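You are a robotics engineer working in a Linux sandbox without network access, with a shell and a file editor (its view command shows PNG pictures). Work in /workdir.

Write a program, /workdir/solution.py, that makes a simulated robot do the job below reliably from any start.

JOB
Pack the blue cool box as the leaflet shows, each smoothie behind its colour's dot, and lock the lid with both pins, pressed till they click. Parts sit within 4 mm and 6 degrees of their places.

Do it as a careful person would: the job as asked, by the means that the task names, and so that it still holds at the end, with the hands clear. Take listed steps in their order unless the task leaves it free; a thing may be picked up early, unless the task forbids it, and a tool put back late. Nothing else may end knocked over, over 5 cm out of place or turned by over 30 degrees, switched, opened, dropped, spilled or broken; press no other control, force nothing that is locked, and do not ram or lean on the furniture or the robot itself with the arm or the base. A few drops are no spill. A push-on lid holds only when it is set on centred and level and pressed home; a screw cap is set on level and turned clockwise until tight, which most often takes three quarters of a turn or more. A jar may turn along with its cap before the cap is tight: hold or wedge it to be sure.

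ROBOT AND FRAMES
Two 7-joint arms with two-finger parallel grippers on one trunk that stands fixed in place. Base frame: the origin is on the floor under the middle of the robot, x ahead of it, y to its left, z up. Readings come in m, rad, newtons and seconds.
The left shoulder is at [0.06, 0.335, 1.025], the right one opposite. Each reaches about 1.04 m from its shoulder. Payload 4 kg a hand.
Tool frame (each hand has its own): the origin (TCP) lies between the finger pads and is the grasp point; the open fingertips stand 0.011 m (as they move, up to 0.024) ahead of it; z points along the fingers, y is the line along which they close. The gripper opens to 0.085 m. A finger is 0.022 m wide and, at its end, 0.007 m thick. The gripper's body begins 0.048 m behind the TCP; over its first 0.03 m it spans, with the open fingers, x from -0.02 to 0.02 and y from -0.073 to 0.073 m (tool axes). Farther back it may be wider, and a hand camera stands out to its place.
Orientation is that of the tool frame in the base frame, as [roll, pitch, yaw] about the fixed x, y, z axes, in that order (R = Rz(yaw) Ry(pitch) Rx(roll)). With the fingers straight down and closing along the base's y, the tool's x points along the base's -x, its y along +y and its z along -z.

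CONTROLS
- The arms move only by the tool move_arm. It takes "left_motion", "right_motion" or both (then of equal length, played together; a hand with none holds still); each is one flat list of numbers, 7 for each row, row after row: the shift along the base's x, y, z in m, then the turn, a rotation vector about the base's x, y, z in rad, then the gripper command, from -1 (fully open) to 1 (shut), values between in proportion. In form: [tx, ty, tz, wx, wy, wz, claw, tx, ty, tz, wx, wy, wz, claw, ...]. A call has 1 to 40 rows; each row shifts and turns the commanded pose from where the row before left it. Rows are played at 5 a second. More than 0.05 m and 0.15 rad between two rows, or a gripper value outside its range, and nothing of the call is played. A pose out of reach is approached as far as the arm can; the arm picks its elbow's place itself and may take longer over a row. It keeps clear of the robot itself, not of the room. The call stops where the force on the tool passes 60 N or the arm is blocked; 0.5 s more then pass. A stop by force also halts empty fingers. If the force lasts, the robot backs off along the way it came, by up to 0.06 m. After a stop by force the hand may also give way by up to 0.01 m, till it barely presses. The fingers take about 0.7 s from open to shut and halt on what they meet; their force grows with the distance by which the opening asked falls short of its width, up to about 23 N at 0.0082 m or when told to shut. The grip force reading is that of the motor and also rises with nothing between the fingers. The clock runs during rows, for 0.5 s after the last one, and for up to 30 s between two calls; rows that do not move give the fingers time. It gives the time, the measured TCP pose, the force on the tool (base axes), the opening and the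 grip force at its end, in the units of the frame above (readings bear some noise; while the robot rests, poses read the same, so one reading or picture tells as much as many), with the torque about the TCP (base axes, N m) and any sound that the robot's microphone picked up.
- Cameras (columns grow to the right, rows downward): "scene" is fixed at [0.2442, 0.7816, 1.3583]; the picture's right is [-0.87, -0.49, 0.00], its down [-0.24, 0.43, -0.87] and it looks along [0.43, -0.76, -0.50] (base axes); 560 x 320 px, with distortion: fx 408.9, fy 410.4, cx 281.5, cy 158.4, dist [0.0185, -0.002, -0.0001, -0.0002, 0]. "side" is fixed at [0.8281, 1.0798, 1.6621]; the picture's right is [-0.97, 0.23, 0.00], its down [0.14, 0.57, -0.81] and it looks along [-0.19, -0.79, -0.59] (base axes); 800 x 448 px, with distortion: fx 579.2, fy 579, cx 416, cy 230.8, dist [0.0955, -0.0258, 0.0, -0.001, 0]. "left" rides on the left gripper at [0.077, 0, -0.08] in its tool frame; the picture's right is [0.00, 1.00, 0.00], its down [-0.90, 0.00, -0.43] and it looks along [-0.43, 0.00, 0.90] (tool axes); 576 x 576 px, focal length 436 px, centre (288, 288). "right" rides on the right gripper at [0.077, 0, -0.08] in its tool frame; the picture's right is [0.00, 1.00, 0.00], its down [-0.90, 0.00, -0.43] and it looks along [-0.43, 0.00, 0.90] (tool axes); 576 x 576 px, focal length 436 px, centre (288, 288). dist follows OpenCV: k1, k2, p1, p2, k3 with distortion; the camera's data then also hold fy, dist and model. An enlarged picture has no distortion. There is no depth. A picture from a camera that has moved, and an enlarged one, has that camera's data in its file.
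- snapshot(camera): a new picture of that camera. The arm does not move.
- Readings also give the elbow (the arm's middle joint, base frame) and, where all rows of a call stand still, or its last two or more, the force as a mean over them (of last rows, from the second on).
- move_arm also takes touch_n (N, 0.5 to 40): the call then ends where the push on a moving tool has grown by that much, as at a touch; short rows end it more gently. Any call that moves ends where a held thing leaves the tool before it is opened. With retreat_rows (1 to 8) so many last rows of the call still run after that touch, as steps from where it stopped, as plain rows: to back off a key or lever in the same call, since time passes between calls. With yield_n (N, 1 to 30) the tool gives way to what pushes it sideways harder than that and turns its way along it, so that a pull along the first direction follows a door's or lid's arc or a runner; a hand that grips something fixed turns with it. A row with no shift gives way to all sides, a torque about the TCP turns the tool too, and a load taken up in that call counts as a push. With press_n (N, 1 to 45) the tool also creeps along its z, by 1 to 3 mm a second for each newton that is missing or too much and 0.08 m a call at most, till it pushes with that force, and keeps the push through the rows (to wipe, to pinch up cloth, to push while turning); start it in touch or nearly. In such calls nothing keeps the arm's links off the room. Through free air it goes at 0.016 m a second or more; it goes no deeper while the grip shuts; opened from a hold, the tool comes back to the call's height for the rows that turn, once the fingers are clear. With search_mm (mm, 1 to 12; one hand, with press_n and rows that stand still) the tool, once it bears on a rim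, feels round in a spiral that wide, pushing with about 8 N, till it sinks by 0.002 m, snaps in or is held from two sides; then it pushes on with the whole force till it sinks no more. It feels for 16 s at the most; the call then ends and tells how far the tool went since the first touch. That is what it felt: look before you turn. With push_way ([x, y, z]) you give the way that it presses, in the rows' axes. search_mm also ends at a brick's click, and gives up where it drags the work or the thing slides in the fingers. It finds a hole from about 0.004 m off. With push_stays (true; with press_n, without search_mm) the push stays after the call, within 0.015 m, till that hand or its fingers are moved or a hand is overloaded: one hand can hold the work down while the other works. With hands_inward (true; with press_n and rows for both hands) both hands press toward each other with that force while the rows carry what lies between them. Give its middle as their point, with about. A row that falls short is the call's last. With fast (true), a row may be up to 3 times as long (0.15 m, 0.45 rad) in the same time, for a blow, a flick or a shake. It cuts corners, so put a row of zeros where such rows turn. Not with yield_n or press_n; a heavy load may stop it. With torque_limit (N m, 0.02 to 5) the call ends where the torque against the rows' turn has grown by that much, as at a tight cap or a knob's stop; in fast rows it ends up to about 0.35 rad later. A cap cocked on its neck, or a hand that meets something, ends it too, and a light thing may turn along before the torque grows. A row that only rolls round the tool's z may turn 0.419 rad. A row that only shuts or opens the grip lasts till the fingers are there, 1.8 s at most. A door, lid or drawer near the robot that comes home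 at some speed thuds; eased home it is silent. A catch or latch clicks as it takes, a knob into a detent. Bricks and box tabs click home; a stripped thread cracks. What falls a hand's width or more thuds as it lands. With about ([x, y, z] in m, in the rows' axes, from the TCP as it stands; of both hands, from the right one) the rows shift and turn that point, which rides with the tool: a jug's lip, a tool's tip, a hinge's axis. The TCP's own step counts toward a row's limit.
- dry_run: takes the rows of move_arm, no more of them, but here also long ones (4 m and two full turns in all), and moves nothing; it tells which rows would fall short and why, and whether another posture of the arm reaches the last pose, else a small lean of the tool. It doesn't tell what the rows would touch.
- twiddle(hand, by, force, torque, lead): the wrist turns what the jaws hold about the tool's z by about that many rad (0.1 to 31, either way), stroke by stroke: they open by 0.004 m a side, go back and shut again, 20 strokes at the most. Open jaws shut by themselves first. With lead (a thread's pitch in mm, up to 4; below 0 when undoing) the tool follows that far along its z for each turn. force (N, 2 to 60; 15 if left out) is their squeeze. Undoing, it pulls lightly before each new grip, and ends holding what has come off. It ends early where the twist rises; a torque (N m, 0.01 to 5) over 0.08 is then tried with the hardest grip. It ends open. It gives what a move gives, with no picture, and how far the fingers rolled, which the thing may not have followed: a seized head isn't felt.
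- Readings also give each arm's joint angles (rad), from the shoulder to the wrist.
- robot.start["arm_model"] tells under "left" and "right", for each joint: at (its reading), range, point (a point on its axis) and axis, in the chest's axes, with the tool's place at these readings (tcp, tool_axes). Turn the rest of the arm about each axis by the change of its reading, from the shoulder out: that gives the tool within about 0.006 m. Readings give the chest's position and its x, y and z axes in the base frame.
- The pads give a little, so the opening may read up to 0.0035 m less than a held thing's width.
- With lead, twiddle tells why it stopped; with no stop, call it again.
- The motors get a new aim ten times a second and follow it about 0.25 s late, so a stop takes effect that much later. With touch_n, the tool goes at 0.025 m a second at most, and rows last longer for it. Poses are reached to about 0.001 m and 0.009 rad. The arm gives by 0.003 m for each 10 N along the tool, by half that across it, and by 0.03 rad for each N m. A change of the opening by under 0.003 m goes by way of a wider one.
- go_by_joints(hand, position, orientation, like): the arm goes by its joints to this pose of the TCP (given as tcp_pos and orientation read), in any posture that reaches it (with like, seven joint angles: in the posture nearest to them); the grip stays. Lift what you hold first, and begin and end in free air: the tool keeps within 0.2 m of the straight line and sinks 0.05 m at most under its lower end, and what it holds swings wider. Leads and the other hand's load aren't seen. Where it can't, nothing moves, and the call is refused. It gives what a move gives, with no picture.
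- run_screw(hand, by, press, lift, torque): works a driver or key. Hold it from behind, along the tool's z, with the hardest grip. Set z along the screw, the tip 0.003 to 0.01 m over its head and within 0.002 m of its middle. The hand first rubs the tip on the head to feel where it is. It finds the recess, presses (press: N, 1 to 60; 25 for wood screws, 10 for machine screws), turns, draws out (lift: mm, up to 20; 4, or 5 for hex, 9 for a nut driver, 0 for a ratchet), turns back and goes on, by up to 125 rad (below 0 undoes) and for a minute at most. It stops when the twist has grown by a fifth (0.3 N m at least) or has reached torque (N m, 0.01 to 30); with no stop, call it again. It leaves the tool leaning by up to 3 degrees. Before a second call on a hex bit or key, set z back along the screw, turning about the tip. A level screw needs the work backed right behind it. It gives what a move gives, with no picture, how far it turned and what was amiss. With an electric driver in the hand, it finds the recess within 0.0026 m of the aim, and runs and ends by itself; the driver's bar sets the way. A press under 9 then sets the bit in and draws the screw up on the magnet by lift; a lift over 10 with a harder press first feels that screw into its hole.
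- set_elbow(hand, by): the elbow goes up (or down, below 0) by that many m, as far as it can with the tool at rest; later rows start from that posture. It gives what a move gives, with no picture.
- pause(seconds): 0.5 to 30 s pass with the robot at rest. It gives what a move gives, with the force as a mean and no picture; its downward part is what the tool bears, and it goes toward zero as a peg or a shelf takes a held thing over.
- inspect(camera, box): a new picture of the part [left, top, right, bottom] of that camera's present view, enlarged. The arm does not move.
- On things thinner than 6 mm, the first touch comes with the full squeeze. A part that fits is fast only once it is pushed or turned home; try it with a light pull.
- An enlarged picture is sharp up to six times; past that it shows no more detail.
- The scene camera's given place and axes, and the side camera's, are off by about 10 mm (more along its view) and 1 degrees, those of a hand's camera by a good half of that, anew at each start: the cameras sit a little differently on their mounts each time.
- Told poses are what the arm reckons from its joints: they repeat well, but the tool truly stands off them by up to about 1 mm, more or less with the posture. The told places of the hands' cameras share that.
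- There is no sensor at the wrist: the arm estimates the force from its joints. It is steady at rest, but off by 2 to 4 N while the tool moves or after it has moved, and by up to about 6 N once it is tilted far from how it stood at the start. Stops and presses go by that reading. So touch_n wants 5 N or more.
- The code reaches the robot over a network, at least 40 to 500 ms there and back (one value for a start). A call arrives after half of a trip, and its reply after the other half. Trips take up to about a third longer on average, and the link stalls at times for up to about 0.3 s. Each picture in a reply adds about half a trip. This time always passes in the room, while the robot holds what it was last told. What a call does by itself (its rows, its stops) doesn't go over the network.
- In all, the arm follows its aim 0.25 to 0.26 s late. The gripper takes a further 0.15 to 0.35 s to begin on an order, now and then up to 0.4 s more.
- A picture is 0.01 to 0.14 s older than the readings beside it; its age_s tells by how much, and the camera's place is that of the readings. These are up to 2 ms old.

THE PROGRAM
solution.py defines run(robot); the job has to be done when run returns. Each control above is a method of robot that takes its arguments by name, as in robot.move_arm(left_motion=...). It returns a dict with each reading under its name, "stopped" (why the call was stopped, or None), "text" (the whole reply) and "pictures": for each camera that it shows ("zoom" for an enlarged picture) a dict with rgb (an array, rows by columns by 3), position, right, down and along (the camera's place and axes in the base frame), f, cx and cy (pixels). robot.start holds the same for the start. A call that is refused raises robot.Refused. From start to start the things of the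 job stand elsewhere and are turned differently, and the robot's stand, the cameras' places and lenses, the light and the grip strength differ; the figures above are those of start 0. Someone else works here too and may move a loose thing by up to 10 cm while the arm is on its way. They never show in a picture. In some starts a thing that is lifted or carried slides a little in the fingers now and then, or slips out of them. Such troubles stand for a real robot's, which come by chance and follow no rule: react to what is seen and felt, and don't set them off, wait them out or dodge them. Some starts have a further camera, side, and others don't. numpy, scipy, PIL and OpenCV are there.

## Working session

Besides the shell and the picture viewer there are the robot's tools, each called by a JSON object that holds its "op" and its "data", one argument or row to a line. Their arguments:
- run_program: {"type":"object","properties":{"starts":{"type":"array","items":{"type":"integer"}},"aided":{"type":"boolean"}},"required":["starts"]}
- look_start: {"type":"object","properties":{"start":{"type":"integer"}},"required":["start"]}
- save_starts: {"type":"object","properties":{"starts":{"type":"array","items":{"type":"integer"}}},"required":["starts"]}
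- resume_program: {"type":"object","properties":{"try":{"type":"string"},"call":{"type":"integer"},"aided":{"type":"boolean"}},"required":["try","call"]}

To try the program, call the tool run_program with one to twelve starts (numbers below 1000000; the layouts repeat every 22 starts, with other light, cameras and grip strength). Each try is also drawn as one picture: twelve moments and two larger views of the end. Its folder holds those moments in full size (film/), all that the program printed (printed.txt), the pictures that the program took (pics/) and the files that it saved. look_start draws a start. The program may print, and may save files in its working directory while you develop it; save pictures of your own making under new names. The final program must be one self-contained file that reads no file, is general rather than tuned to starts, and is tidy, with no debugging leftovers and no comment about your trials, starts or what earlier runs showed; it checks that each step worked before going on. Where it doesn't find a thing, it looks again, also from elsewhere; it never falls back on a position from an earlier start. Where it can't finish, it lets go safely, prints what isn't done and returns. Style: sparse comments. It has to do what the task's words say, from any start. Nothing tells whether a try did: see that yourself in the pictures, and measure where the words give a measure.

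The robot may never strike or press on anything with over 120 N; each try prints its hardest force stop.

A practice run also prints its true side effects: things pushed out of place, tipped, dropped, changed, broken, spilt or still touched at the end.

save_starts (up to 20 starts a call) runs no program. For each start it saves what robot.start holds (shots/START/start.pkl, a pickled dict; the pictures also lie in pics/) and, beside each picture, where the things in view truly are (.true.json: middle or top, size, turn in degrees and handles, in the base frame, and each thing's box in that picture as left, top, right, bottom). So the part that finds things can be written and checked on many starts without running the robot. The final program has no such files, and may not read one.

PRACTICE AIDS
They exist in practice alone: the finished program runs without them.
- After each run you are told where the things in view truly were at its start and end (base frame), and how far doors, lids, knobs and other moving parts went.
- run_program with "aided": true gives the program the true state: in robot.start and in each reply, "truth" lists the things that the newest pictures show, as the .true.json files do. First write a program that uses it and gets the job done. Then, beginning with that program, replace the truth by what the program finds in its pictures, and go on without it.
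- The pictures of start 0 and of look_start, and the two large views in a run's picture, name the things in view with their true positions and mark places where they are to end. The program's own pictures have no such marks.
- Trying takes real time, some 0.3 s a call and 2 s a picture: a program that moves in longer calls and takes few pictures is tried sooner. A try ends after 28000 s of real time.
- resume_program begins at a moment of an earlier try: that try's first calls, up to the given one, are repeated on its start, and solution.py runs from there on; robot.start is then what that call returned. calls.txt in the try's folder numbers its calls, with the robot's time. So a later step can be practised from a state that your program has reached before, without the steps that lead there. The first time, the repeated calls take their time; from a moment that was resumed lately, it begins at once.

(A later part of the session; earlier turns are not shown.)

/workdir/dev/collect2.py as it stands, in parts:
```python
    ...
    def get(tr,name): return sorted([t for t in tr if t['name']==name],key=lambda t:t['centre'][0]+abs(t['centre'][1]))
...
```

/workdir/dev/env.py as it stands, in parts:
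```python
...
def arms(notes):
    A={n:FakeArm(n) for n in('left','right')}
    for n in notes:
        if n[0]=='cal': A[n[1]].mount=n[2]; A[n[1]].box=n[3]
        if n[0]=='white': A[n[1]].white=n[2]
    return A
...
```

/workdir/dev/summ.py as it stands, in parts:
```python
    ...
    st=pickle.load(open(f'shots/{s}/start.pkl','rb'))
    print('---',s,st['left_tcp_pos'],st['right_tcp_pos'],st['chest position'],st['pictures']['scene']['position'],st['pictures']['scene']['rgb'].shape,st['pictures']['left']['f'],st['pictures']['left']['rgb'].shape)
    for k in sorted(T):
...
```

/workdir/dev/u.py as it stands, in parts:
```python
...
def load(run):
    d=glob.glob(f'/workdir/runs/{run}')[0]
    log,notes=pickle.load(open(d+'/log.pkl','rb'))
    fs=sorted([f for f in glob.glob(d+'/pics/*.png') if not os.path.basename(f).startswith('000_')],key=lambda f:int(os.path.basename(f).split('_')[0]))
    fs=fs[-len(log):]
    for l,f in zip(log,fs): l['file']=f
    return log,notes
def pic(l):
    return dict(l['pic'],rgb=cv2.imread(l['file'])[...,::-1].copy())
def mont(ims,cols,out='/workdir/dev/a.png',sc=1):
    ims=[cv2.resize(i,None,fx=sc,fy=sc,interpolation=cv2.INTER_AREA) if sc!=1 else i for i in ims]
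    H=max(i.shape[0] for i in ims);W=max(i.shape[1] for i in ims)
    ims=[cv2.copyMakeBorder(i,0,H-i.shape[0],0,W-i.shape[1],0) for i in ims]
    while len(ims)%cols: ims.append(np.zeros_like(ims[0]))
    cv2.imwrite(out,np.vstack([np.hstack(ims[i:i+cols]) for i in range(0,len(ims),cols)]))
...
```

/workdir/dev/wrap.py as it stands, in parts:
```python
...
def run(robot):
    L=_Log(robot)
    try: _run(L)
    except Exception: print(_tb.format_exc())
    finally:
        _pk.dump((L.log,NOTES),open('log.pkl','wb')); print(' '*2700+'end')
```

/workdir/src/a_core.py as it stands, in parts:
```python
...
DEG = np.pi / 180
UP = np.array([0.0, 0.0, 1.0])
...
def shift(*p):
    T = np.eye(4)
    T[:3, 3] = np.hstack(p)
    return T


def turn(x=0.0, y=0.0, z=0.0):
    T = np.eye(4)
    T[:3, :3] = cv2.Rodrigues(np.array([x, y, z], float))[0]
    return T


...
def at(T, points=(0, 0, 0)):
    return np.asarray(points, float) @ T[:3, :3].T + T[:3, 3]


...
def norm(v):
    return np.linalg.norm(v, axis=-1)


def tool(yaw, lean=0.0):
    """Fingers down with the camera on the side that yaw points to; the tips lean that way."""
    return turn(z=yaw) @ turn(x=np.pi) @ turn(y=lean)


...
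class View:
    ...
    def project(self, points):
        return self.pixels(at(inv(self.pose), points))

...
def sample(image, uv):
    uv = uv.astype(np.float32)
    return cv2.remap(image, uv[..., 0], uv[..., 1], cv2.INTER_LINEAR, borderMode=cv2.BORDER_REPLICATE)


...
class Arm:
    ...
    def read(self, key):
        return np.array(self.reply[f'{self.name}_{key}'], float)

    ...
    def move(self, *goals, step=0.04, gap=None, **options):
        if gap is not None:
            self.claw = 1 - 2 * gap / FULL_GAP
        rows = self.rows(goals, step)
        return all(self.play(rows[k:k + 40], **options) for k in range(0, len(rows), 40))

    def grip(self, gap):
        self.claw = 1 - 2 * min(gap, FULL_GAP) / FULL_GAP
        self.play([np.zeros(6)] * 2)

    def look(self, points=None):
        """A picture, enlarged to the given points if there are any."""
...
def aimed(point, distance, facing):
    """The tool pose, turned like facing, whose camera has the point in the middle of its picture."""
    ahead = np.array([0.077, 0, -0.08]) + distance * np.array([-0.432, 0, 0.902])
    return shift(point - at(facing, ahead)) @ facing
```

```bash
cd /workdir && for s in 1 2 4 11; do echo "### $s"; grep -E "^(=====|INHAND|DEPTH|LOST|MOVED|BOXMOVED)" runs/007_start$s/printed.txt | cut -c1-70 | tr '\n' ' ' | sed 's/=====/\n/g' | sed 's/  */ /g' | sed 's/\[0\.[0-9]*, [-0-9.]*, [0-9.]*\]//' ; echo; done
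```

```text
### 1

 short divider  INHAND [ 0.4 -0.6 -0.1] 0 -180.0 DEPTH [-0.5 0.5 2.9] 
 short divider  INHAND [ 0.6 -0.3 1.1] 0 -180.0 DEPTH [-0. 0.1 1.8] 
 long divider  INHAND [-1.1 0.8 0.6] 0 -90.0 DEPTH [ 0.5 -0.4 2.8] 
 ice pack  INHAND [-0.9 -1.3 -0.1] 0 -90.0 DEPTH [-0.6 -0.5 2.7] 
 ice pack  INHAND [-0.1 -0.6 0.4] 0 -90.0 DEPTH [-0.4 0.5 2.2] 
 green smoothie bottle  INHAND [-0.4 0.1 0.2] 0 -83.0 DEPTH [ 0.9 -0.7 0.5] 
 green smoothie bottle  INHAND [-0.8 0.4 0.3] 1 -83.0 DEPTH [0.6 0.9 0.2] 
 yellow smoothie bottle  INHAND [-0.4 0.5 -0.4] 0 -84.0 DEPTH [0.9 0.1 0.6] 
 yellow smoothie bottle  INHAND [0.2 0.4 0.8] 1 -83.0 DEPTH [0.3 0.3 0.3] 
 purple smoothie bottle  INHAND [-0.5 0.3 0.8] 0 -83.0 DEPTH [ 0.6 -0.5 0.1] 
 purple smoothie bottle  INHAND [-0.6 0.4 0.1] 0 -83.0 DEPTH [0.3 0. 0.5] 
 cool box lid  INHAND [-0.9 0.7 0.4] 1 -90.0 DEPTH [ 0.4 -0.3 1.2] 
 locking pin  INHAND [-1.2 0.2 0.8] 1 -84.0 DEPTH [0.6 1. 2.3] 
 locking pin  INHAND [ 0.1 0.8 -0. ] 1 -77.0 DEPTH [ 0.2 -0.3 2.7] 
### 2

 short divider  INHAND [ 0.7 -0.4 -0.3] 0 -180.0 DEPTH [0.3 0. 0.9] 
 short divider  INHAND [ 0.1 -0.2 0.5] 0 -179.0 DEPTH [ 1. -0.1 1. ] 
 long divider  INHAND [ 0.3 0. -0. ] 0 -90.0 DEPTH [-0.2 0. 1. ] 
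 ice pack  INHAND [0.6 0.4 0.3] 0 -88.0 DEPTH [0.7 0.5 1.9] 
 ice pack  INHAND [ 0.2 1.2 -0.3] 0 -89.0 DEPTH [ 0.1 -0.7 2.3] 
 green smoothie bottle  INHAND [ 0.3 -1. 0.1] 0 -83.0 DEPTH [1.2 0.2 0. ] 
 green smoothie bottle  INHAND [-0.3 0.1 -0.7] 0 -83.0 DEPTH [0.3 0.6 1.1] 
 yellow smoothie bottle  INHAND [-1.1 -0.1 0.9] 0 -83.0 DEPTH [ 1.1 -0.5 -0.1] 
 yellow smoothie bottle  INHAND [ 0.1 -0.1 0.5] 0 -83.0 DEPTH [1.1 0.2 0.1] 
 purple smoothie bottle  INHAND [-0.2 -0.6 -0. ] 0 -83.0 DEPTH [0.2 0.6 0.2] 
 purple smoothie bottle  INHAND [ 0.1 -0.4 -1.4] 1 -83.0 DEPTH [ 0.8 -0.9 1.4] 
 cool box lid  INHAND [ 0.9 -0.7 0.1] 0 -90.0 DEPTH [0. 0.6 0.2] 
 locking pin  INHAND [ 0.3 0.2 -0. ] 1 -83.0 DEPTH [-0. -0.9 4. ] 
 locking pin  INHAND [-0.6 0.3 0.4] 1 -83.0 DEPTH [ 0.7 -0.3 4.1] 
### 4

 short divider  INHAND [-1.3 0.3 -0.7] 0 180.0 DEPTH [ 0.1 -0.4 0.9] 
 short divider  INHAND [-0.9 1. -0.2] 0 -180.0 DEPTH [0.3 0.8 1.8] 
 long divider  INHAND [ 0. -0.8 -0.6] 0 -90.0 DEPTH [ 0.1 -0.3 1. ] 
 ice pack  INHAND [ 0.1 -0.5 -0.1] 0 -89.0 DEPTH [0. 0.2 0.7] 
 ice pack  INHAND [-0.3 0.2 -0.6] 0 -90.0 DEPTH [0.1 0.4 0.9] 
 green smoothie bottle  INHAND [-0. 0. -0.6] 0 -87.0 DEPTH [ 0.6 -0.3 0.5] 
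 green smoothie bottle  INHAND [ 0.1 -0.5 -0.3] 0 -87.0 DEPTH [0.6 0.5 0.9] 
 yellow smoothie bottle  INHAND [ 0.5 -0.1 0.5] 1 -88.0 DEPTH [-0.2 -0.3 0.7] 
 yellow smoothie bottle  INHAND [ 1. -0.3 0.8] 0 -88.0 DEPTH [0.7 1.2 0.4] 
 purple smoothie bottle  INHAND [ 1. -0.4 -0.6] 0 -88.0 DEPTH [0.7 0.6 0.3] 
 purple smoothie bottle  INHAND [ 0.8 -1. -1. ] 0 -88.0 DEPTH [0.6 0.6 1.3] 
 cool box lid  INHAND [-0.3 0.3 -0.6] 0 -90.0 DEPTH [-0.4 -0.9 -0.8] 
 locking pin  INHAND [-1. -0.5 -0.6] 2 -87.0 DEPTH [0.9 0.1 6.5] 
 locking pin  INHAND [ 0.8 -0.1 1.2] 1 -87.0 DEPTH [0.3 0.1 9.5] 
### 11

 short divider  INHAND [-0.5 0. -0.8] 0 180.0 DEPTH [0. 0. 1.] 
 short divider  INHAND [ 0.1 -0.6 0.2] 0 -180.0 DEPTH [0.4 0.4 0.6] 
 long divider  INHAND [-1. 0.7 -0.3] 0 -89.0 DEPTH [ 1. -1. -0.5] 
 ice pack  INHAND [-0.4 -1. -0.4] 0 -89.0 DEPTH [0.3 0.4 0.1] 
 ice pack  INHAND [-0.1 -0.9 -0.2] 1 -89.0 DEPTH [0.3 1.1 0.1] 
 green smoothie bottle  INHAND [-0.2 -0.3 0.4] 0 -88.0 DEPTH [ 1.3 0.8 -0.4] 
 green smoothie bottle  INHAND [ 0.3 -0.1 -0.3] 0 -88.0 DEPTH [-0.2 0.7 0.5] 
 yellow smoothie bottle  INHAND [ 0.6 0.5 -0.4] 0 -88.0 DEPTH [ 0.5 -0. -0.1] 
 yellow smoothie bottle  INHAND [-0.2 -0.6 -0.3] 1 -88.0 DEPTH [ 0.2 0.4 -0.2] 
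 purple smoothie bottle  INHAND [-0.2 -0.9 -0.2] 0 -87.0 DEPTH [ 0.2 0.1 -0.2] 
 purple smoothie bottle  INHAND [-0.9 0.5 0.3] 0 -88.0 DEPTH [0.3 0. 0.2] 
 cool box lid  INHAND [-1.1 0.3 -0.4] 0 -90.0 DEPTH [ 0.2 -0.7 -1.6] 
 locking pin  INHAND [-1.1 -0.5 0.7] 1 -87.0 DEPTH [0.5 0.9 3. ] 
 locking pin  INHAND [-0.3 -0.2 -0.3] 1 -87.0 DEPTH [0.4 0.4 3.1] 
```

```bash
cd /workdir && for s in 3 5 7 10 15; do echo "### $s"; grep -B3 "^LOST" runs/007_start$s/printed.txt | cut -c1-330 | sed 's/  */ /g'; done
```

```text
### 3
 #86 l t 149.1 [0.6503, 0.2245, 0.8636] [3.142, -0.105, -0.019] F [0.8, 0.5, 0.7] gap 0.0299 
 #87 l t 150.5 [0.6504, 0.2234, 0.8642] [3.14, -0.105, -0.019] F [1.0, -0.7, 0.4] gap 0.0159 
 #88 l t 153.4 [0.627, 0.1007, 0.9908] [3.14, -0.107, -0.583] F [-0.4, -1.8, -0.4] gap 0.0 stopped in row 12 (left hand): the held thing left the tool; the commanded pose is now the measured one ['heard: thud', 'stopped in row 12 (left hand): the held thing left the tool; the commanded pose is now the measured one']
LOST ice pack
--
 #165 r t 271.6 [0.6667, -0.313, 0.8531] [-3.14, -0.211, -0.005] F [-1.8, 0.6, -0.4] gap 0.0452 
 #166 r t 273.1 [0.6668, -0.3131, 0.8535] [-3.14, -0.211, -0.005] F [-0.9, 1.2, -0.4] gap 0.0299 
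 #167 r t 275.0 [0.667, -0.313, 0.9649] [-3.14, -0.216, -0.006] F [-1.7, 2.0, -0.5] gap 0.0 stopped in row 7 (right hand): the held thing left the tool; the commanded pose is now the measured one ['stopped in row 7 (right hand): the held thing left the tool; the commanded pose is now the measured one']
LOST yellow smoothie bottle
### 5
 #205 r t 360.8 [0.6828, -0.424, 0.8537] [3.14, -0.215, 0.003] F [0.9, -0.2, 0.8] gap 0.0453 
 #206 r t 362.4 [0.6828, -0.424, 0.8541] [3.142, -0.215, 0.003] F [0.6, -0.2, 0.5] gap 0.0291 
 #207 r t 365.9 [0.6331, -0.2255, 0.9795] [3.136, -0.208, 0.014] F [1.2, 1.7, -0.8] gap 0.0 stopped in row 15 (right hand): the held thing left the tool; the commanded pose is now the measured one ['heard: thud', 'stopped in row 15 (right hand): the held thing left the tool; the commanded pose is now the measured one']
LOST purple smoothie bottle
### 7
 #206 r t 352.0 [0.6917, -0.4072, 0.8531] [-3.142, -0.209, 0.002] F [-1.2, -0.2, 1.0] gap 0.0453 
 #207 r t 353.5 [0.6914, -0.4072, 0.8539] [-3.142, -0.209, 0.002] F [-0.8, -0.8, 1.0] gap 0.0301 
 #208 r t 355.6 [0.6905, -0.397, 0.981] [-3.138, -0.211, 0.007] F [-1.6, 2.4, 0.6] gap 0.0 stopped in row 8 (right hand): the held thing left the tool; the commanded pose is now the measured one ['stopped in row 8 (right hand): the held thing left the tool; the commanded pose is now the measured one']
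LOST purple smoothie bottle
--
 #229 l t 386.3 [0.7143, 0.2954, 0.8036] [-3.14, 0.004, -1.55] F [1.5, -2.0, 0.5] gap 0.0347 
 #230 l t 387.7 [0.714, 0.2954, 0.8038] [-3.141, 0.004, -1.55] F [-0.5, -1.4, 0.9] gap 0.0139 
 #231 l t 390.5 [0.6703, 0.1855, 0.9296] [-3.14, -0.007, -1.562] F [0.2, -2.7, -0.2] gap 0.0 stopped in row 12 (left hand): the held thing left the tool; the commanded pose is now the measured one ['heard: thud', 'stopped in row 12 (left hand): the held thing left the tool; the commanded pose is now the measured one']
LOST cool box lid
--
 #241 r t 410.1 [0.7827, -0.2607, 0.7974] [-3.138, -0.203, 0.0] F [-0.7, -0.5, 1.8] gap 0.0353 
 #242 r t 411.6 [0.7826, -0.261, 0.7983] [-3.138, -0.203, 0.002] F [-1.0, -1.1, 3.1] gap 0.018 
 #243 r t 415.1 [0.6323, -0.1288, 0.9351] [3.14, -0.216, 0.003] F [0.0, 0.6, 2.0] gap 0.0 stopped in row 15 (right hand): the held thing left the tool; the commanded pose is now the measured one ['heard: thud', 'stopped in row 15 (right hand): the held thing left the tool; the commanded pose is now the measured one']
LOST locking pin
### 10
 #38 l t 101.8 [0.6041, 0.2057, 0.8266] [3.141, 0.0, 1.677] F [-0.2, -1.6, 2.9] gap 0.0159 
 #39 l t 103.5 [0.6018, 0.2054, 0.8267] [-3.133, -0.002, 1.675] F [-3.6, -0.9, 3.1] gap 0.0032 
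 #40 l t 105.9 [0.606, 0.2036, 0.9432] [3.129, 0.005, 1.674] F [-2.3, -0.7, -0.3] gap 0.0 stopped in row 7 (left hand): the held thing left the tool; the commanded pose is now the measured one ['stopped in row 7 (left hand): the held thing left the tool; the commanded pose is now the measured one']
LOST short divider
--
 #66 l t 152.8 [0.5523, 0.2678, 0.827] [-3.142, 0.002, 1.677] F [-0.2, -0.9, 2.6] gap 0.0159 
 #67 l t 154.7 [0.5503, 0.2676, 0.8269] [-3.131, 0.0, 1.674] F [-3.9, -0.7, 3.1] gap 0.0032 
 #68 l t 158.2 [0.5704, 0.1118, 0.9529] [3.129, 0.0, 1.626] F [-2.5, -2.5, 0.4] gap 0.0 stopped in row 13 (left hand): the held thing left the tool; the commanded pose is now the measured one ['heard: thud, thud', 'stopped in row 13 (left hand): the held thing left the tool; the commanded pose is now the measured one']
LOST long divider
### 15
 #37 l t 76.2 [0.579, 0.1782, 0.8267] [-3.141, 0.0, 1.571] F [-1.8, -2.0, 0.3] gap 0.0156 
 #38 l t 77.7 [0.5771, 0.1782, 0.8268] [-3.133, 0.0, 1.573] F [-3.1, -1.2, 1.1] gap 0.0032 
 #39 l t 79.8 [0.5813, 0.1738, 0.9526] [3.124, 0.004, 1.545] F [-1.8, -3.0, 0.1] gap 0.0 stopped in row 8 (left hand): the held thing left the tool; the commanded pose is now the measured one ['stopped in row 8 (left hand): the held thing left the tool; the commanded pose is now the measured one']
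LOST short divider
--
 #88 l t 148.1 [0.5853, -0.1095, 0.9545] [-3.136, -0.105, -1.569] F [0.4, -0.8, -0.7] gap 0.0159 {'touch_n': 6} 
 #89 l t 148.8 [0.5854, -0.1098, 0.9545] [3.14, -0.108, -1.578] F [-0.4, -2.5, -1.4] gap 0.0159 
 #90 l t 153.1 [0.586, -0.1102, 0.8793] [3.14, -0.101, -1.576] F [1.5, -1.1, 2.7] gap 0.0 {'touch_n': 6} stopped in row 19 (left hand): the force on the tool changed by as much as was asked; the commanded pose now lies on the row's line, as far along as the tool got ["stopped in row 19 (left hand): the force on the tool change
LOST ice pack
```

```bash
cd /workdir && grep -E "^CAL" runs/007_start{3,8,4}/printed.txt; sed -n '/===== short divider/,/===== long/p' runs/007_start8/printed.txt | head -30 | cut -c1-260 | sed 's/  */ /g'
```

```text
runs/007_start3/printed.txt:CAL left [ 4.74  0.37 -0.43] [ 4.1  7.1 -4.6] [783.6   2.7 739.7] -5.05 [0.97 0.96 0.96]
runs/007_start3/printed.txt:CAL left [ 2.88 -0.64  0.65] [  1.4  14.2 -16.9] [589.9 -19.3 738.9] 0.92 [0.95 0.89 0.94]
runs/007_start3/printed.txt:CAL left [4.21 0.01 0.31] [ 3.6  8.9 -5.1] [589.9 -19.3 739.1] 0.21 [0.98 0.96 0.95 0.93 0.89 0.9 ]
runs/007_start3/printed.txt:CAL left [ 4.65 -1.16 -0.14] [-0.8  7.1 -1.4] [589.9 -19.2 739.5] -0.02 [0.97 0.96 0.96 0.94 0.92 0.87 0.93]
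runs/007_start3/printed.txt:CAL right [-3.79  3.28 -2.35] [-3.  -3.   6.8] [590.8 -20.1 741.8] -0.21 [0.93 0.96 0.87 0.92]
runs/007_start8/printed.txt:CAL left [-5.67  1.11 -5.55] [  1.1 -10.9  -5.3] [802.   18.7 742.7] 5.41 [0.95 0.96 0.95]
runs/007_start8/printed.txt:CAL left [-5.2  -0.27 -2.19] [  1.2 -11.2   1.3] [586.1 -18.6 739.2] -0.2 [0.91 0.87 0.88]
runs/007_start8/printed.txt:CAL left [-4.66 -0.09 -2.77] [  1.2 -13.4  -7.9] [586.  -18.5 739.9] 0.27 [0.95 0.96 0.94 0.91 0.87 0.87]
runs/007_start8/printed.txt:CAL left [-4.94  0.01 -3.04] [  1.4 -12.5  -3.5] [586.  -18.5 740.2] 0.03 [0.95 0.96 0.95 0.91 0.87 0.88 0.94]
runs/007_start8/printed.txt:CAL right [-0.63  7.65 -0.68] [13.   3.  -0.8] [583.9 -18.6 743.2] -0.02 [0.46 0.9  0.91 0.83]
runs/007_start4/printed.txt:CAL left [0.54 2.89 2.34] [4.8 2.7 1.3] [790.1 -24.8 742.1] 0.85 [0.98 0.96 0.96]
runs/007_start4/printed.txt:CAL left [1.4  1.96 4.55] [ 4.4 -3.4 22.3] [586.9 -19.1 739.9] -1.12 [0.89 0.87 0.92]
runs/007_start4/printed.txt:CAL left [-0.76  2.09  4.06] [4.6 6.1 3.9] [586.9 -19.1 740.4] 0.02 [0.98 0.96 0.95 0.76 0.86 0.92]
runs/007_start4/printed.txt:CAL left [0.29 1.57 3.77] [2.7 2.1 2.4] [586.9 -18.9 740.6] 0.04 [0.98 0.96 0.93 0.7  0.86 0.9  0.93]
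runs/007_start4/printed.txt:CAL right [-3.97 -2.83  6.74] [  3.5   1.2 -10.9] [586.9 -17.6 740.8] 0.26 [0.91 0.95 0.9  0.92]
===== short divider [0.593, 0.239, 0.785]
 #35 l t 88.9 [0.5954, 0.2391, 0.8867] [-3.138, -0.004, 1.592] F [-1.1, 0.5, 1.0] gap 0.0851 
 #36 pic14 left hover short divider
 #37 l t 91.4 [0.5952, 0.2387, 0.887] [-3.14, -0.004, 1.592] F [-0.2, 0.1, 0.6] gap 0.0156 
 #38 l t 93.6 [0.5946, 0.2389, 0.8268] [3.142, 0.003, 1.583] F [-1.2, -0.6, 0.6] gap 0.0156 
 #39 l t 95.1 [0.5937, 0.2385, 0.8274] [-3.136, 0.005, 1.583] F [-3.1, -0.4, 1.2] gap 0.0032 
 #40 l t 99.4 [0.5875, -0.0441, 0.9527] [3.14, -0.003, 0.009] F [-1.0, 1.3, 0.4] gap 0.0029 
 #41 l t 100.5 [0.5867, -0.0455, 0.9453] [3.136, -0.004, 0.0] F [-0.8, -0.5, 0.0] gap 0.0029 
 #42 pic15 left held
 #43 pic16 right watch
INHAND [ 0.1 -0.3 0.2] 0 180.0
BOXFIT [-0.4 -0.1 -0.3] -0.14 [0.85074627]
 #44 l t 102.9 [0.5862, -0.0456, 0.9406] [-3.141, -0.002, -0.007] F [-0.3, -2.0, -1.2] gap 0.0029 {'touch_n': 6} stopped in row 4 (left hand): the force on the tool changed by as much as was asked; the commanded pose now lies on the row's line, as far along 
DEPTH [ 0.5 0.8 109.7]
 #45 l t 104.4 [0.5862, -0.0455, 0.9405] [-3.141, -0.002, -0.007] F [-0.4, -2.1, -0.6] gap 0.0108 
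 #46 l t 105.4 [0.586, -0.0455, 0.95] [-3.14, -0.002, -0.007] F [0.0, -2.0, -1.1] gap 0.0108 
 #47 l t 107.4 [0.586, -0.0457, 0.95] [-3.14, -0.002, -0.007] F [-0.2, -2.0, -0.9] gap 0.0851 
 #48 pic17 left after
 #49 pic18 right after
===== short divider [0.591, 0.375, 0.785]
 #50 l t 111.9 [0.5931, 0.3757, 0.8879] [-3.14, 0.005, 1.588] F [-0.5, 0.4, 0.7] gap 0.0851 
 #51 pic19 left hover short divider
 #52 l t 114.3 [0.593, 0.3755, 0.8881] [3.141, 0.005, 1.587] F [-0.5, 0.3, -0.2] gap 0.0163 
 #53 l t 116.5 [0.593, 0.3748, 0.8264] [-3.14, 0.0, 1.593] F [-0.2, -1.0, 1.1] gap 0.0163 
 #54 l t 118.2 [0.5919, 0.3745, 0.8263] [-3.134, 0.0, 1.592] F [-2.5, -1.5, 1.6] gap 0.0032 
 #55 l t 122.7 [0.5871, 0.0096, 0.9528] [3.131, -0.005, -0.004] F [-1.0, -0.4, -0.1] gap 0.0029 
 #56 l t 123.6 [0.5853, 0.0076, 0.9455] [-3.14, 0.0, -0.004] F [0.6, -0.5, 0.9] gap 0.0029 
 #57 pic20 left held
 #58 pic21 right watch
INHAND [ 0.7 -0.7 -0. ] 0 180.0
```

```bash
cd /workdir/dev && cat > t1.py <<'E'
from u import *
ims=[]
for s in (3,5,7,10,15):
    log,_=load(f'007_start{s}')
    k=[i for i,l in enumerate(log) if l['tag']=='lost']
    for j in range(0,len(k),3):
        for i in (k[j+1],k[j+2]):
            im=cv2.imread(log[i]['file']); cv2.putText(im,f"s{s} {i} {log[i]['cam']}",(4,24),0,.9,(0,255,255),2); ims.append(im)
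mont(ims,5,sc=.62)
E
python3 t1.py; ls ../runs/007_start3; for s in 3 5 7 10 15; do grep -A6 "^LOST" ../runs/007_start$s/printed.txt | grep "^\[" | python3 -c "
import sys
for l in sys.stdin:
    print($s,[(t['name'][:10],t['centre'],t['tilt'],t['yaw']) for t in eval(l)])"; done
```

```text
calls.txt
film
film.png
log.pkl
pics
printed.txt
solution.py
3 [('ice pack', [0.659, 0.359, 0.799], 0, -1.0), ('ice pack', [0.659, 0.225, 0.799], 0, -2.0)]
3 [('yellow smo', [0.565, -0.02, 0.807], 0, -93.0), ('yellow smo', [0.67, -0.313, 0.799], 0, -95.0)]
5 [('purple smo', [0.547, -0.078, 0.804], 0, -78.0), ('purple smo', [0.621, -0.293, 0.77], 90, -125.0)]
7 [('purple smo', [0.558, -0.076, 0.804], 0, -87.0), ('purple smo', [0.632, -0.409, 0.77], 90, -89.0)]
7 [('cool box l', [0.715, 0.295, 0.772], 0, -90.0)]
7 [('locking pi', [0.723, -0.18, 0.751], 99, 31.0), ('locking pi', [0.791, -0.331, 0.766], 0, -87.0)]
10 [('short divi', [0.588, 0.341, 0.785], 3, -84.0), ('short divi', [0.604, 0.204, 0.785], 7, -84.0)]
10 [('long divid', [0.36, 0.135, 0.001], 90, 114.0)]
15 [('short divi', [0.576, 0.314, 0.785], 3, -90.0), ('short divi', [0.579, 0.181, 0.785], 7, -90.0)]
15 [('ice pack', [0.627, 0.315, 0.799], 0, 0.0), ('ice pack', [0.585, -0.114, 0.804], 0, -90.0)]
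```

View /workdir/dev/a.png

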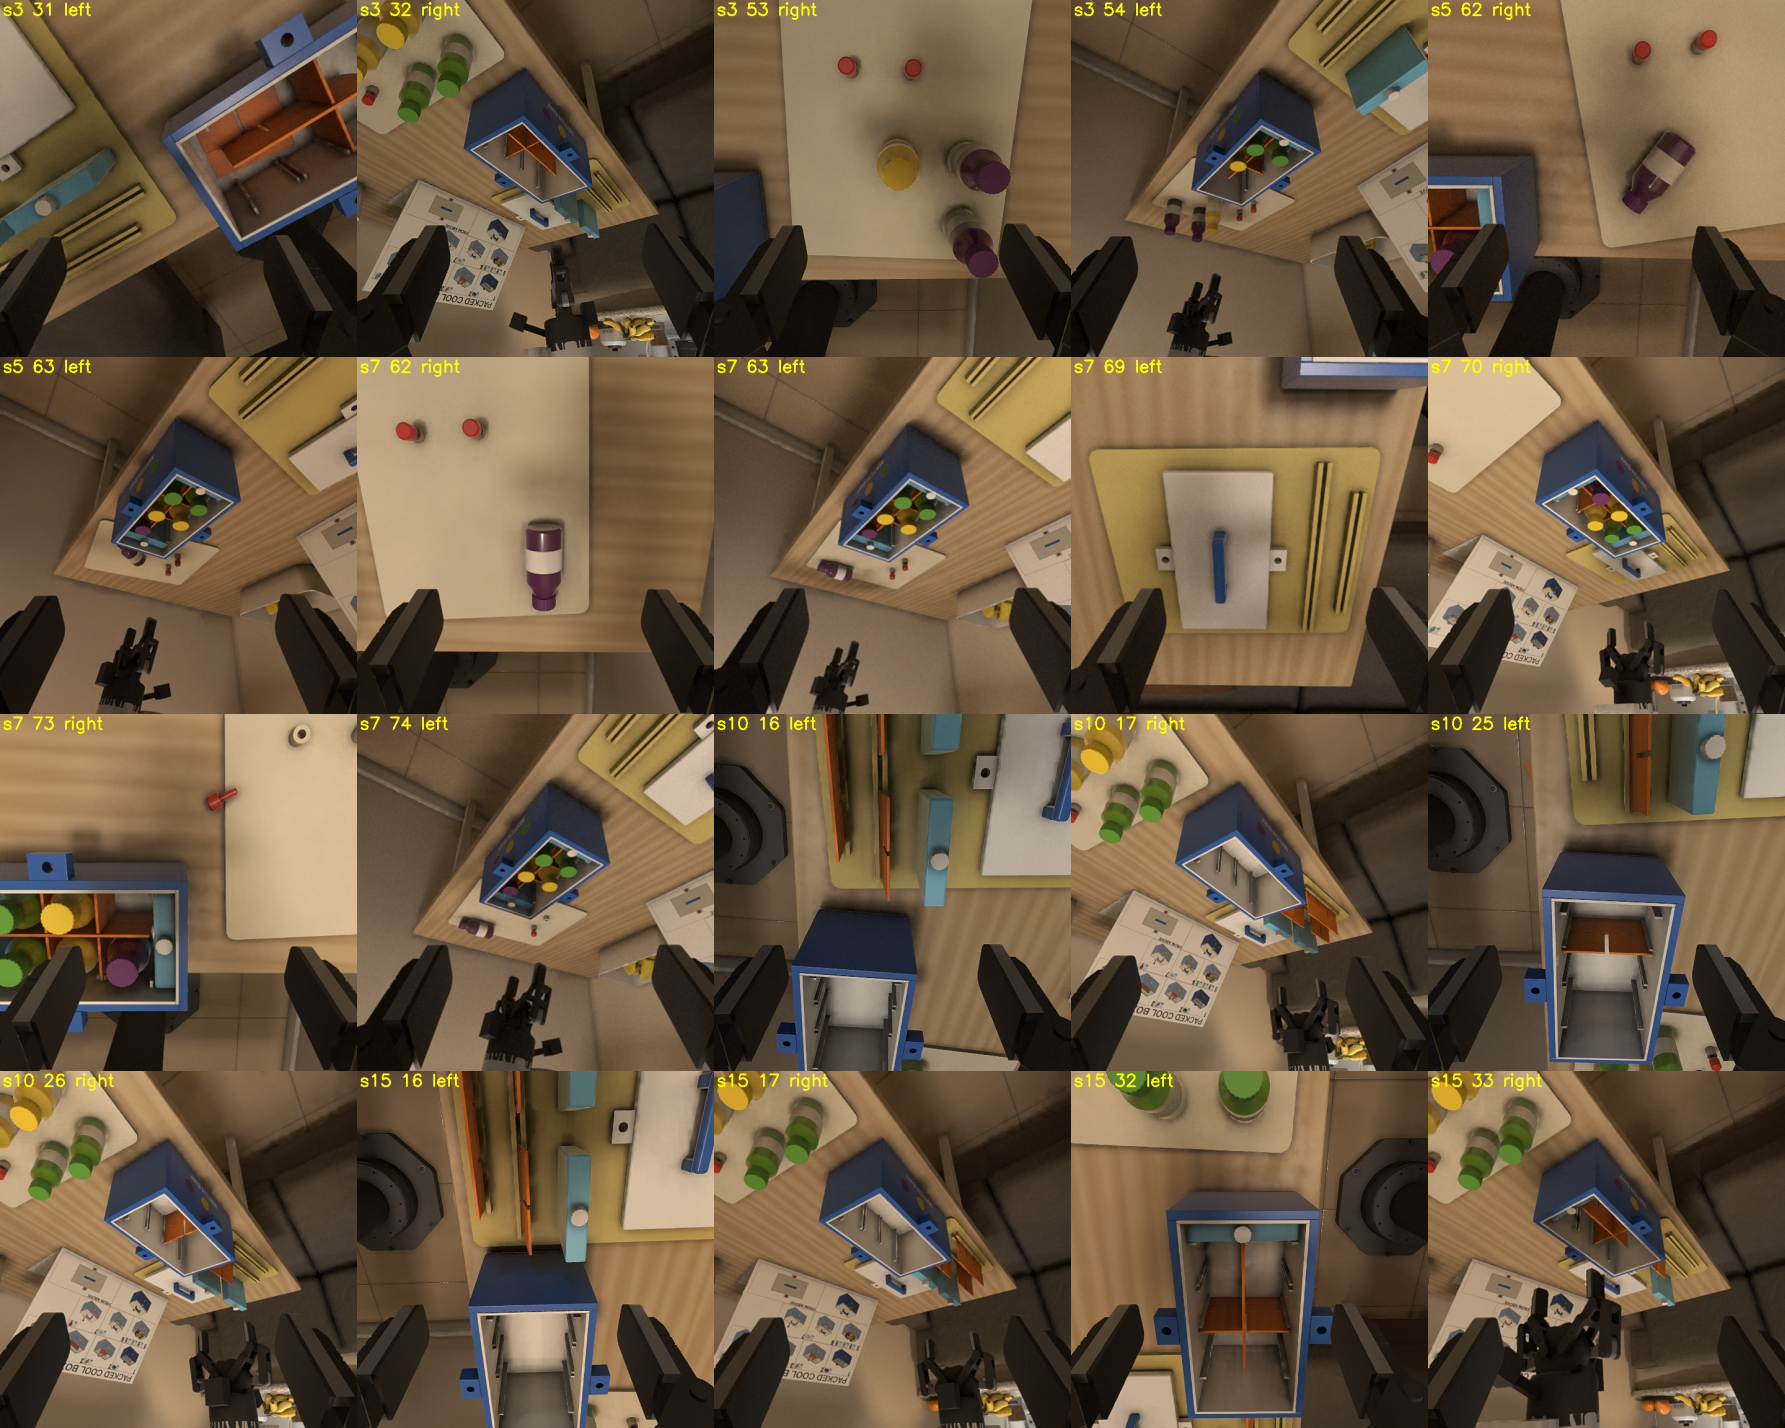

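```bash
cd /workdir/dev && cat > t2.py <<'E'
from env import *
import json
S=(1,2,3,4,5,7,8,10,11,15,16,21)
for s in S:
    log,notes=load(f'007_start{s}')
    t0=[t for f in glob.glob(f'/workdir/shots/{s}/pics/*.true.json') for t in (lambda j:j if isinstance(j,list) else j.get('things',j.get('truth')))(json.load(open(f)))]
    out=[]
    for l in log:
        if l['tag'].startswith(('hover','lidhover','lug')):
            name={'lidhover':'cool box lid','lug':'blue cool box'}.get(l['tag'],l['tag'][6:])
            if l['tag']=='hover cool box lid': continue
            p=np.array(l['read'][l['cam']+'_tcp_pos'])
            c=[t for t in l['truth'] if t['name']==name]
            if not c: out.append((name,'none')); continue
            t=min(c,key=lambda t:norm(t['centre'][:2]-p[:2]))
            d=min([norm(np.array(u['centre'])-t['centre']) for u in t0 if u['name']==name] or [9])
            if d>.003: out.append((name,round(d,3),t['centre']))
    print(s,out)
print(log[20]['truth'][0])
E
python3 t2.py
```

```text
1 []
2 []
3 []
4 []
5 [('blue cool box', np.float64(0.046), [0.776, -0.039, 0.801])]
7 []
8 []
10 []
11 []
15 []
16 []
21 []
{'name': 'blue cool box', 'centre': [0.585, -0.021, 0.801], 'size': [0.232, 0.17, 0.122], 'yaw': -90.0, 'tilt': 0, 'foot_top_z': [0.74, 0.862]}
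```

View /workdir/runs/007_start2/film.png

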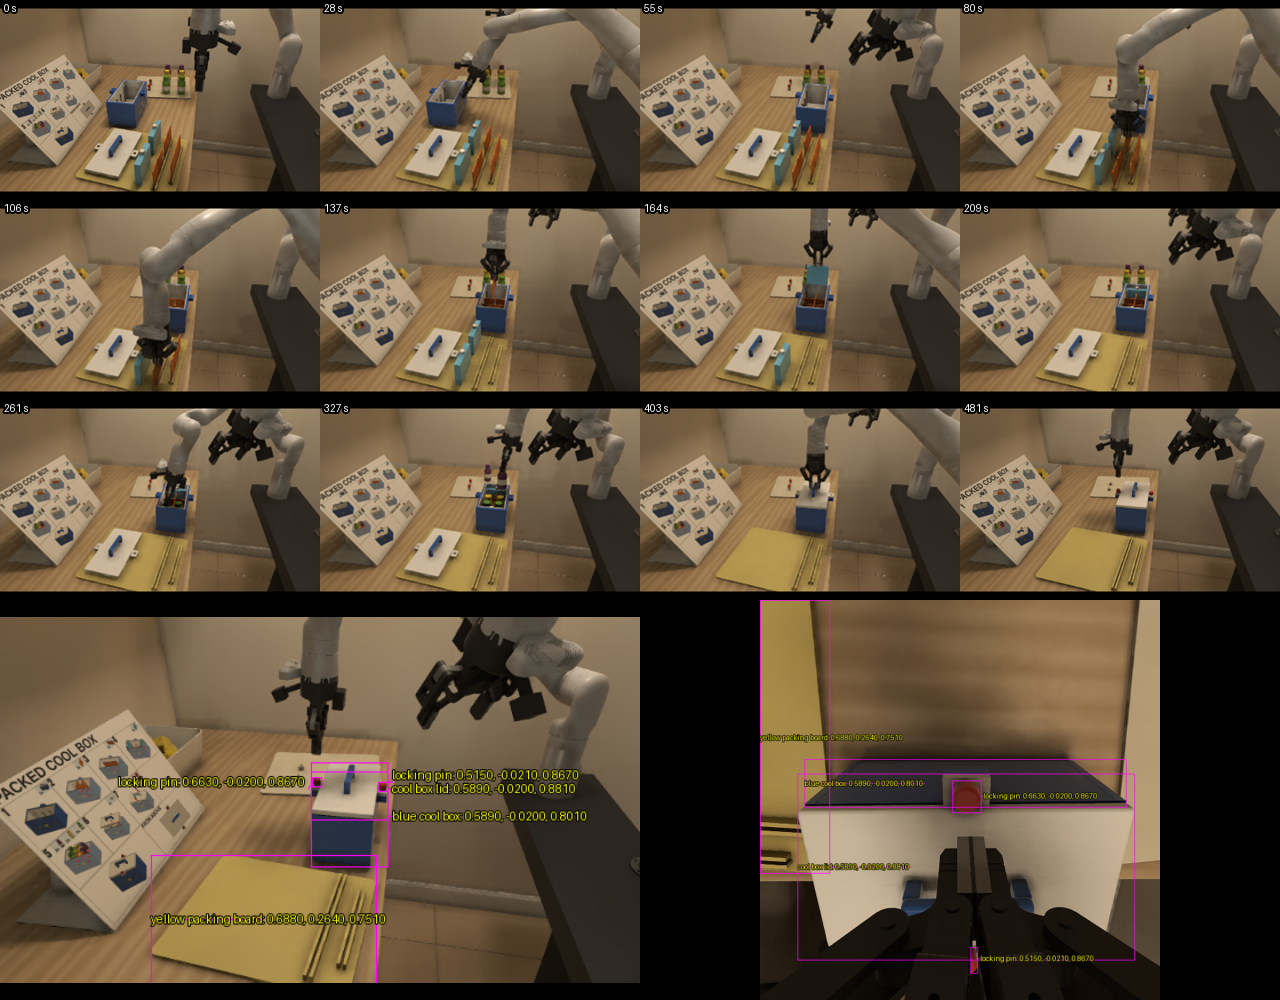

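```bash
cd /workdir && cat > dev/hand.py <<'E'
def run(robot):
    L,R=Arm(robot,'left'),Arm(robot,'right')
    R.move(shift(np.array([.42,-.33,1.08])-at(R.pose))@R.pose)
    P=np.array([.55,.18,.97])
    R.move(aimed(P+[0,0,.1],.55,tool(90*DEG,115.6*DEG)))
    for yaw,gap in ((0,.085),(90,.085),(90,.045),(90,.016),(0,0.016),(90,.075)):
        L.move(shift(P)@tool(yaw*DEG),gap=gap); L.grip(gap); R.look()
    print(robot.start['arm_model'])
E
cat src/a_core.py dev/hand.py dev/wrap.py > solution.py
```

```text
(no output)
```

{"op": "run_program", "data": {
  "starts": [2],
  "aided": true
}}

```text
start 2: the program ran to its end; ended at 27 s after 20 calls; force stops 0; side effects: none; picture: runs/008_start2/film.png
truly, at the start (base frame, m): blue cool box middle [0.808, -0.024, 0.801], turned -89.0 degrees; short divider middle [0.592, 0.34, 0.785], turned -95.0 degrees; short divider middle [0.582, 0.204, 0.785], turned -95.0 degrees; long divider middle [0.542, 0.275, 0.785], turned -95.0 degrees; ice pack middle [0.643, 0.336, 0.799], turned -5.0 degrees; ice pack middle [0.632, 0.2, 0.799], turned -5.0 degrees; green smoothie bottle middle [0.579, -0.252, 0.799], turned -84.0 degrees; green smoothie bottle middle [0.663, -0.243, 0.799], turned -84.0 degrees; yellow smoothie bottle middle [0.589, -0.337, 0.799], turned -84.0 degrees; yellow smoothie bottle middle [0.673, -0.327, 0.799], turned -84.0 degrees; purple smoothie bottle middle [0.598, -0.421, 0.799], turned -84.0 degrees; purple smoothie bottle middle [0.682, -0.412, 0.799], turned -84.0 degrees; cool box lid middle [0.769, 0.257, 0.772], turned -95.0 degrees; locking pin middle [0.766, -0.26, 0.766], turned -84.0 degrees; locking pin middle [0.774, -0.329, 0.766], turned -84.0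 degrees; yellow packing board middle [0.688, 0.264, 0.751], turned -95.0 degrees
truly, at the end (base frame, m): blue cool box middle [0.808, -0.024, 0.801], turned -89.0 degrees; short divider middle [0.592, 0.34, 0.785], turned -95.0 degrees; short divider middle [0.582, 0.204, 0.785], turned -95.0 degrees; long divider middle [0.542, 0.275, 0.785], turned -95.0 degrees; ice pack middle [0.643, 0.336, 0.799], turned -5.0 degrees; ice pack middle [0.632, 0.2, 0.799], turned -5.0 degrees; green smoothie bottle middle [0.579, -0.252, 0.799], turned -84.0 degrees; green smoothie bottle middle [0.663, -0.243, 0.799], turned -84.0 degrees; yellow smoothie bottle middle [0.589, -0.337, 0.799], turned -84.0 degrees; yellow smoothie bottle middle [0.673, -0.327, 0.799], turned -84.0 degrees; purple smoothie bottle middle [0.598, -0.421, 0.799], turned -84.0 degrees; purple smoothie bottle middle [0.682, -0.412, 0.799], turned -84.0 degrees; cool box lid middle [0.769, 0.257, 0.772], turned -95.0 degrees; locking pin middle [0.766, -0.26, 0.766], turned -84.0 degrees; locking pin middle [0.774, -0.329, 0.766], turned -84.0 degrees; yellow packing board middle [0.688, 0.264, 0.751], turned -95.0 degrees
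                                                                                                                                                                                                                                                                                                                                                                                                                                                                                                                                                                                                                                                                                                                                                                                                                                                                                                                                                                                                                                                                                                                                                                                                                                                                                                                                                                                                                                                                                                                                                                                                                                                                                                                                                                                                                                                                                                                                                                                                                                                                                                                                                                                                                                                                                                                                                                                                                                                                                                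                                                                                                end
```

```bash
cd /workdir/dev && cut -c1-200 ../runs/008_start2/printed.txt | head -5; grep "^{" ../runs/008_start2/printed.txt | python3 -c "
import sys
m=eval(sys.stdin.read())['left']
print(m)" | cut -c1-1200; cat > t3.py <<'E'
from env import *
log,_=load('008_start2'); A=arms(load('007_start2')[1])
ims=[]
for l in log:
    v=View(pic(l),A['right']); o=np.array(l['read']['left_tcp_pos'])
    U,V=np.meshgrid(np.arange(-130,130,.5),np.arange(260,-40,-.5))
    uv=v.project(o+(U[...,None]*[1,0,0]+V[...,None]*UP)/1000)
    im=(255*(sample(v.rgb,uv)[...,::-1]/255.)**.5).astype(np.uint8).copy()
    for a in range(-120,130,20):
        cv2.putText(im,str(a),((a+130)*2-10,595),0,.35,(0,255,255))
        for b in range(-20,260,20):
            cv2.circle(im,((a+130)*2,(260-b)*2),1,(0,255,0),-1); cv2.putText(im,str(b),(0,(260-b)*2),0,.35,(0,255,255))
    ims.append(im)
mont(ims,3)
E
python3 t3.py
```

```text
   #1 r t 1.4 [0.4198, -0.3301, 1.0802] [3.14, 0.003, 3.141] F [-0.2, 0.3, -1.5] gap 0.0851   
   #2 r t 4.2 [0.4714, -0.3053, 1.0632] [3.131, -0.788, 2.525] F [-0.5, -1.7, 1.1] gap 0.0851   ['right hand out of reach, approached as far as the arm can: row 11 (row 11: joint 6 at its end (1 is at
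   #3 l t 9.3 [0.5484, 0.1802, 0.97] [3.138, 0.0, 0.0] F [-0.3, 0.3, 1.5] gap 0.0851   
   #4 l t 10.3 [0.5483, 0.1803, 0.9702] [3.138, 0.0, -0.002] F [-0.6, 1.0, 1.6] gap 0.0851   
   #5 pic0 right 
{'at': [-0.32166, 0.39706, -0.77336, 1.43571, 0.27594, 1.42192, 2.68851], 'range': [[-3.05433, 3.05433], [-2.19911, 2.19911], [-3.05433, 3.05433], [0.03491, 2.53073], [-3.05433, 3.05433], [-2.04204, 2.04204], [-3.05433, 3.05433]], 'point': [[0.06, 0.33, -0.1284], [0.0583, 0.3351, 0.0], [0.1335, 0.3669, 0.194], [0.2082, 0.387, 0.3897], [0.391, 0.291, 0.3602], [0.485, 0.2449, 0.3443], [0.4846, 0.2448, 0.1769]], 'axis': [[0.0, 0.0, -1.0], [-0.3162, 0.9487, 0.0], [0.3669, 0.1223, 0.9222], [0.3849, 0.8826, -0.2701], [0.8886, -0.4334, -0.15], [0.4383, 0.8988, -0.0009], [-0.0019, 0.0, -1.0]], 'slides': [False, False, False, False, False, False, False], 'tcp': [0.4844, 0.2448, 0.0348], 'tool_axes': [[-1.0, 0.0005, 0.0019], [0.0005, 1.0, 0.0], [-0.0019, 0.0, -1.0]]}
```

View /workdir/dev/a.png

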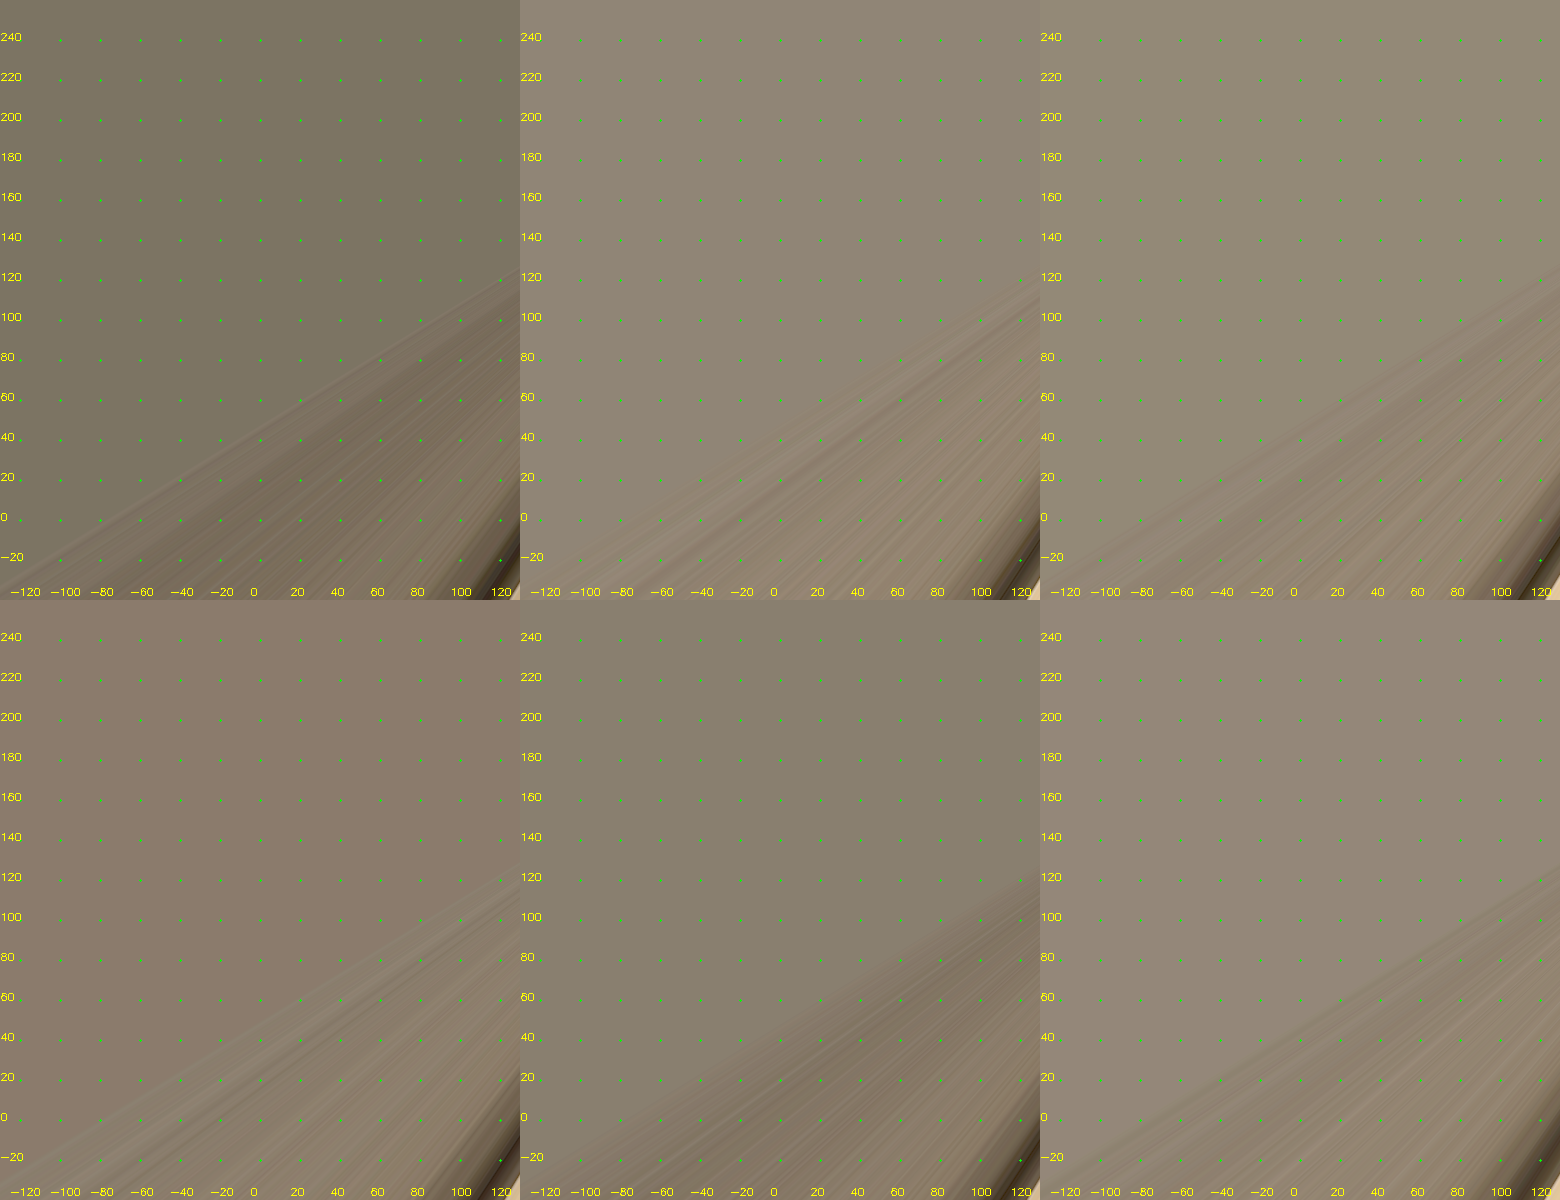

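```bash
cd /workdir && cat > dev/hand.py <<'E'
def run(robot):
    L,R=Arm(robot,'left'),Arm(robot,'right')
    R.move(shift(np.array([.42,-.33,1.08])-at(R.pose))@R.pose)
    P=np.array([.55,.10,.95])
    R.move(shift(.5,-.3,1.1)@tool(90*DEG))
    T0=shift(P)@turn(x=-45*DEG)
    R.move(aimed(at(T0,[0,0,.09]),.48,tool(90*DEG,70.6*DEG)))
    for yaw,gap in ((0,.085),(90,.085),(90,.045),(90,.016),(0,0.016),(-90,.075)):
        L.move(T0@tool(yaw*DEG),gap=gap); L.grip(gap); R.look()
    for m in ([0,0,.01,0,0,0,0],[.3,0,0,0,0,0,0,.3,0,0,0,0,0,0],[0,0,0,0,2,2,0]*2):
        r=robot.dry_run(left_motion=m); print('DRY',{k:v for k,v in r.items() if k!='truth'})
E
cat src/a_core.py dev/hand.py dev/wrap.py > solution.py; sed -i "s/print(' '\*2700+'end')/print(' '*2500+'end')/" dev/wrap.py
```

```text
(no output)
```

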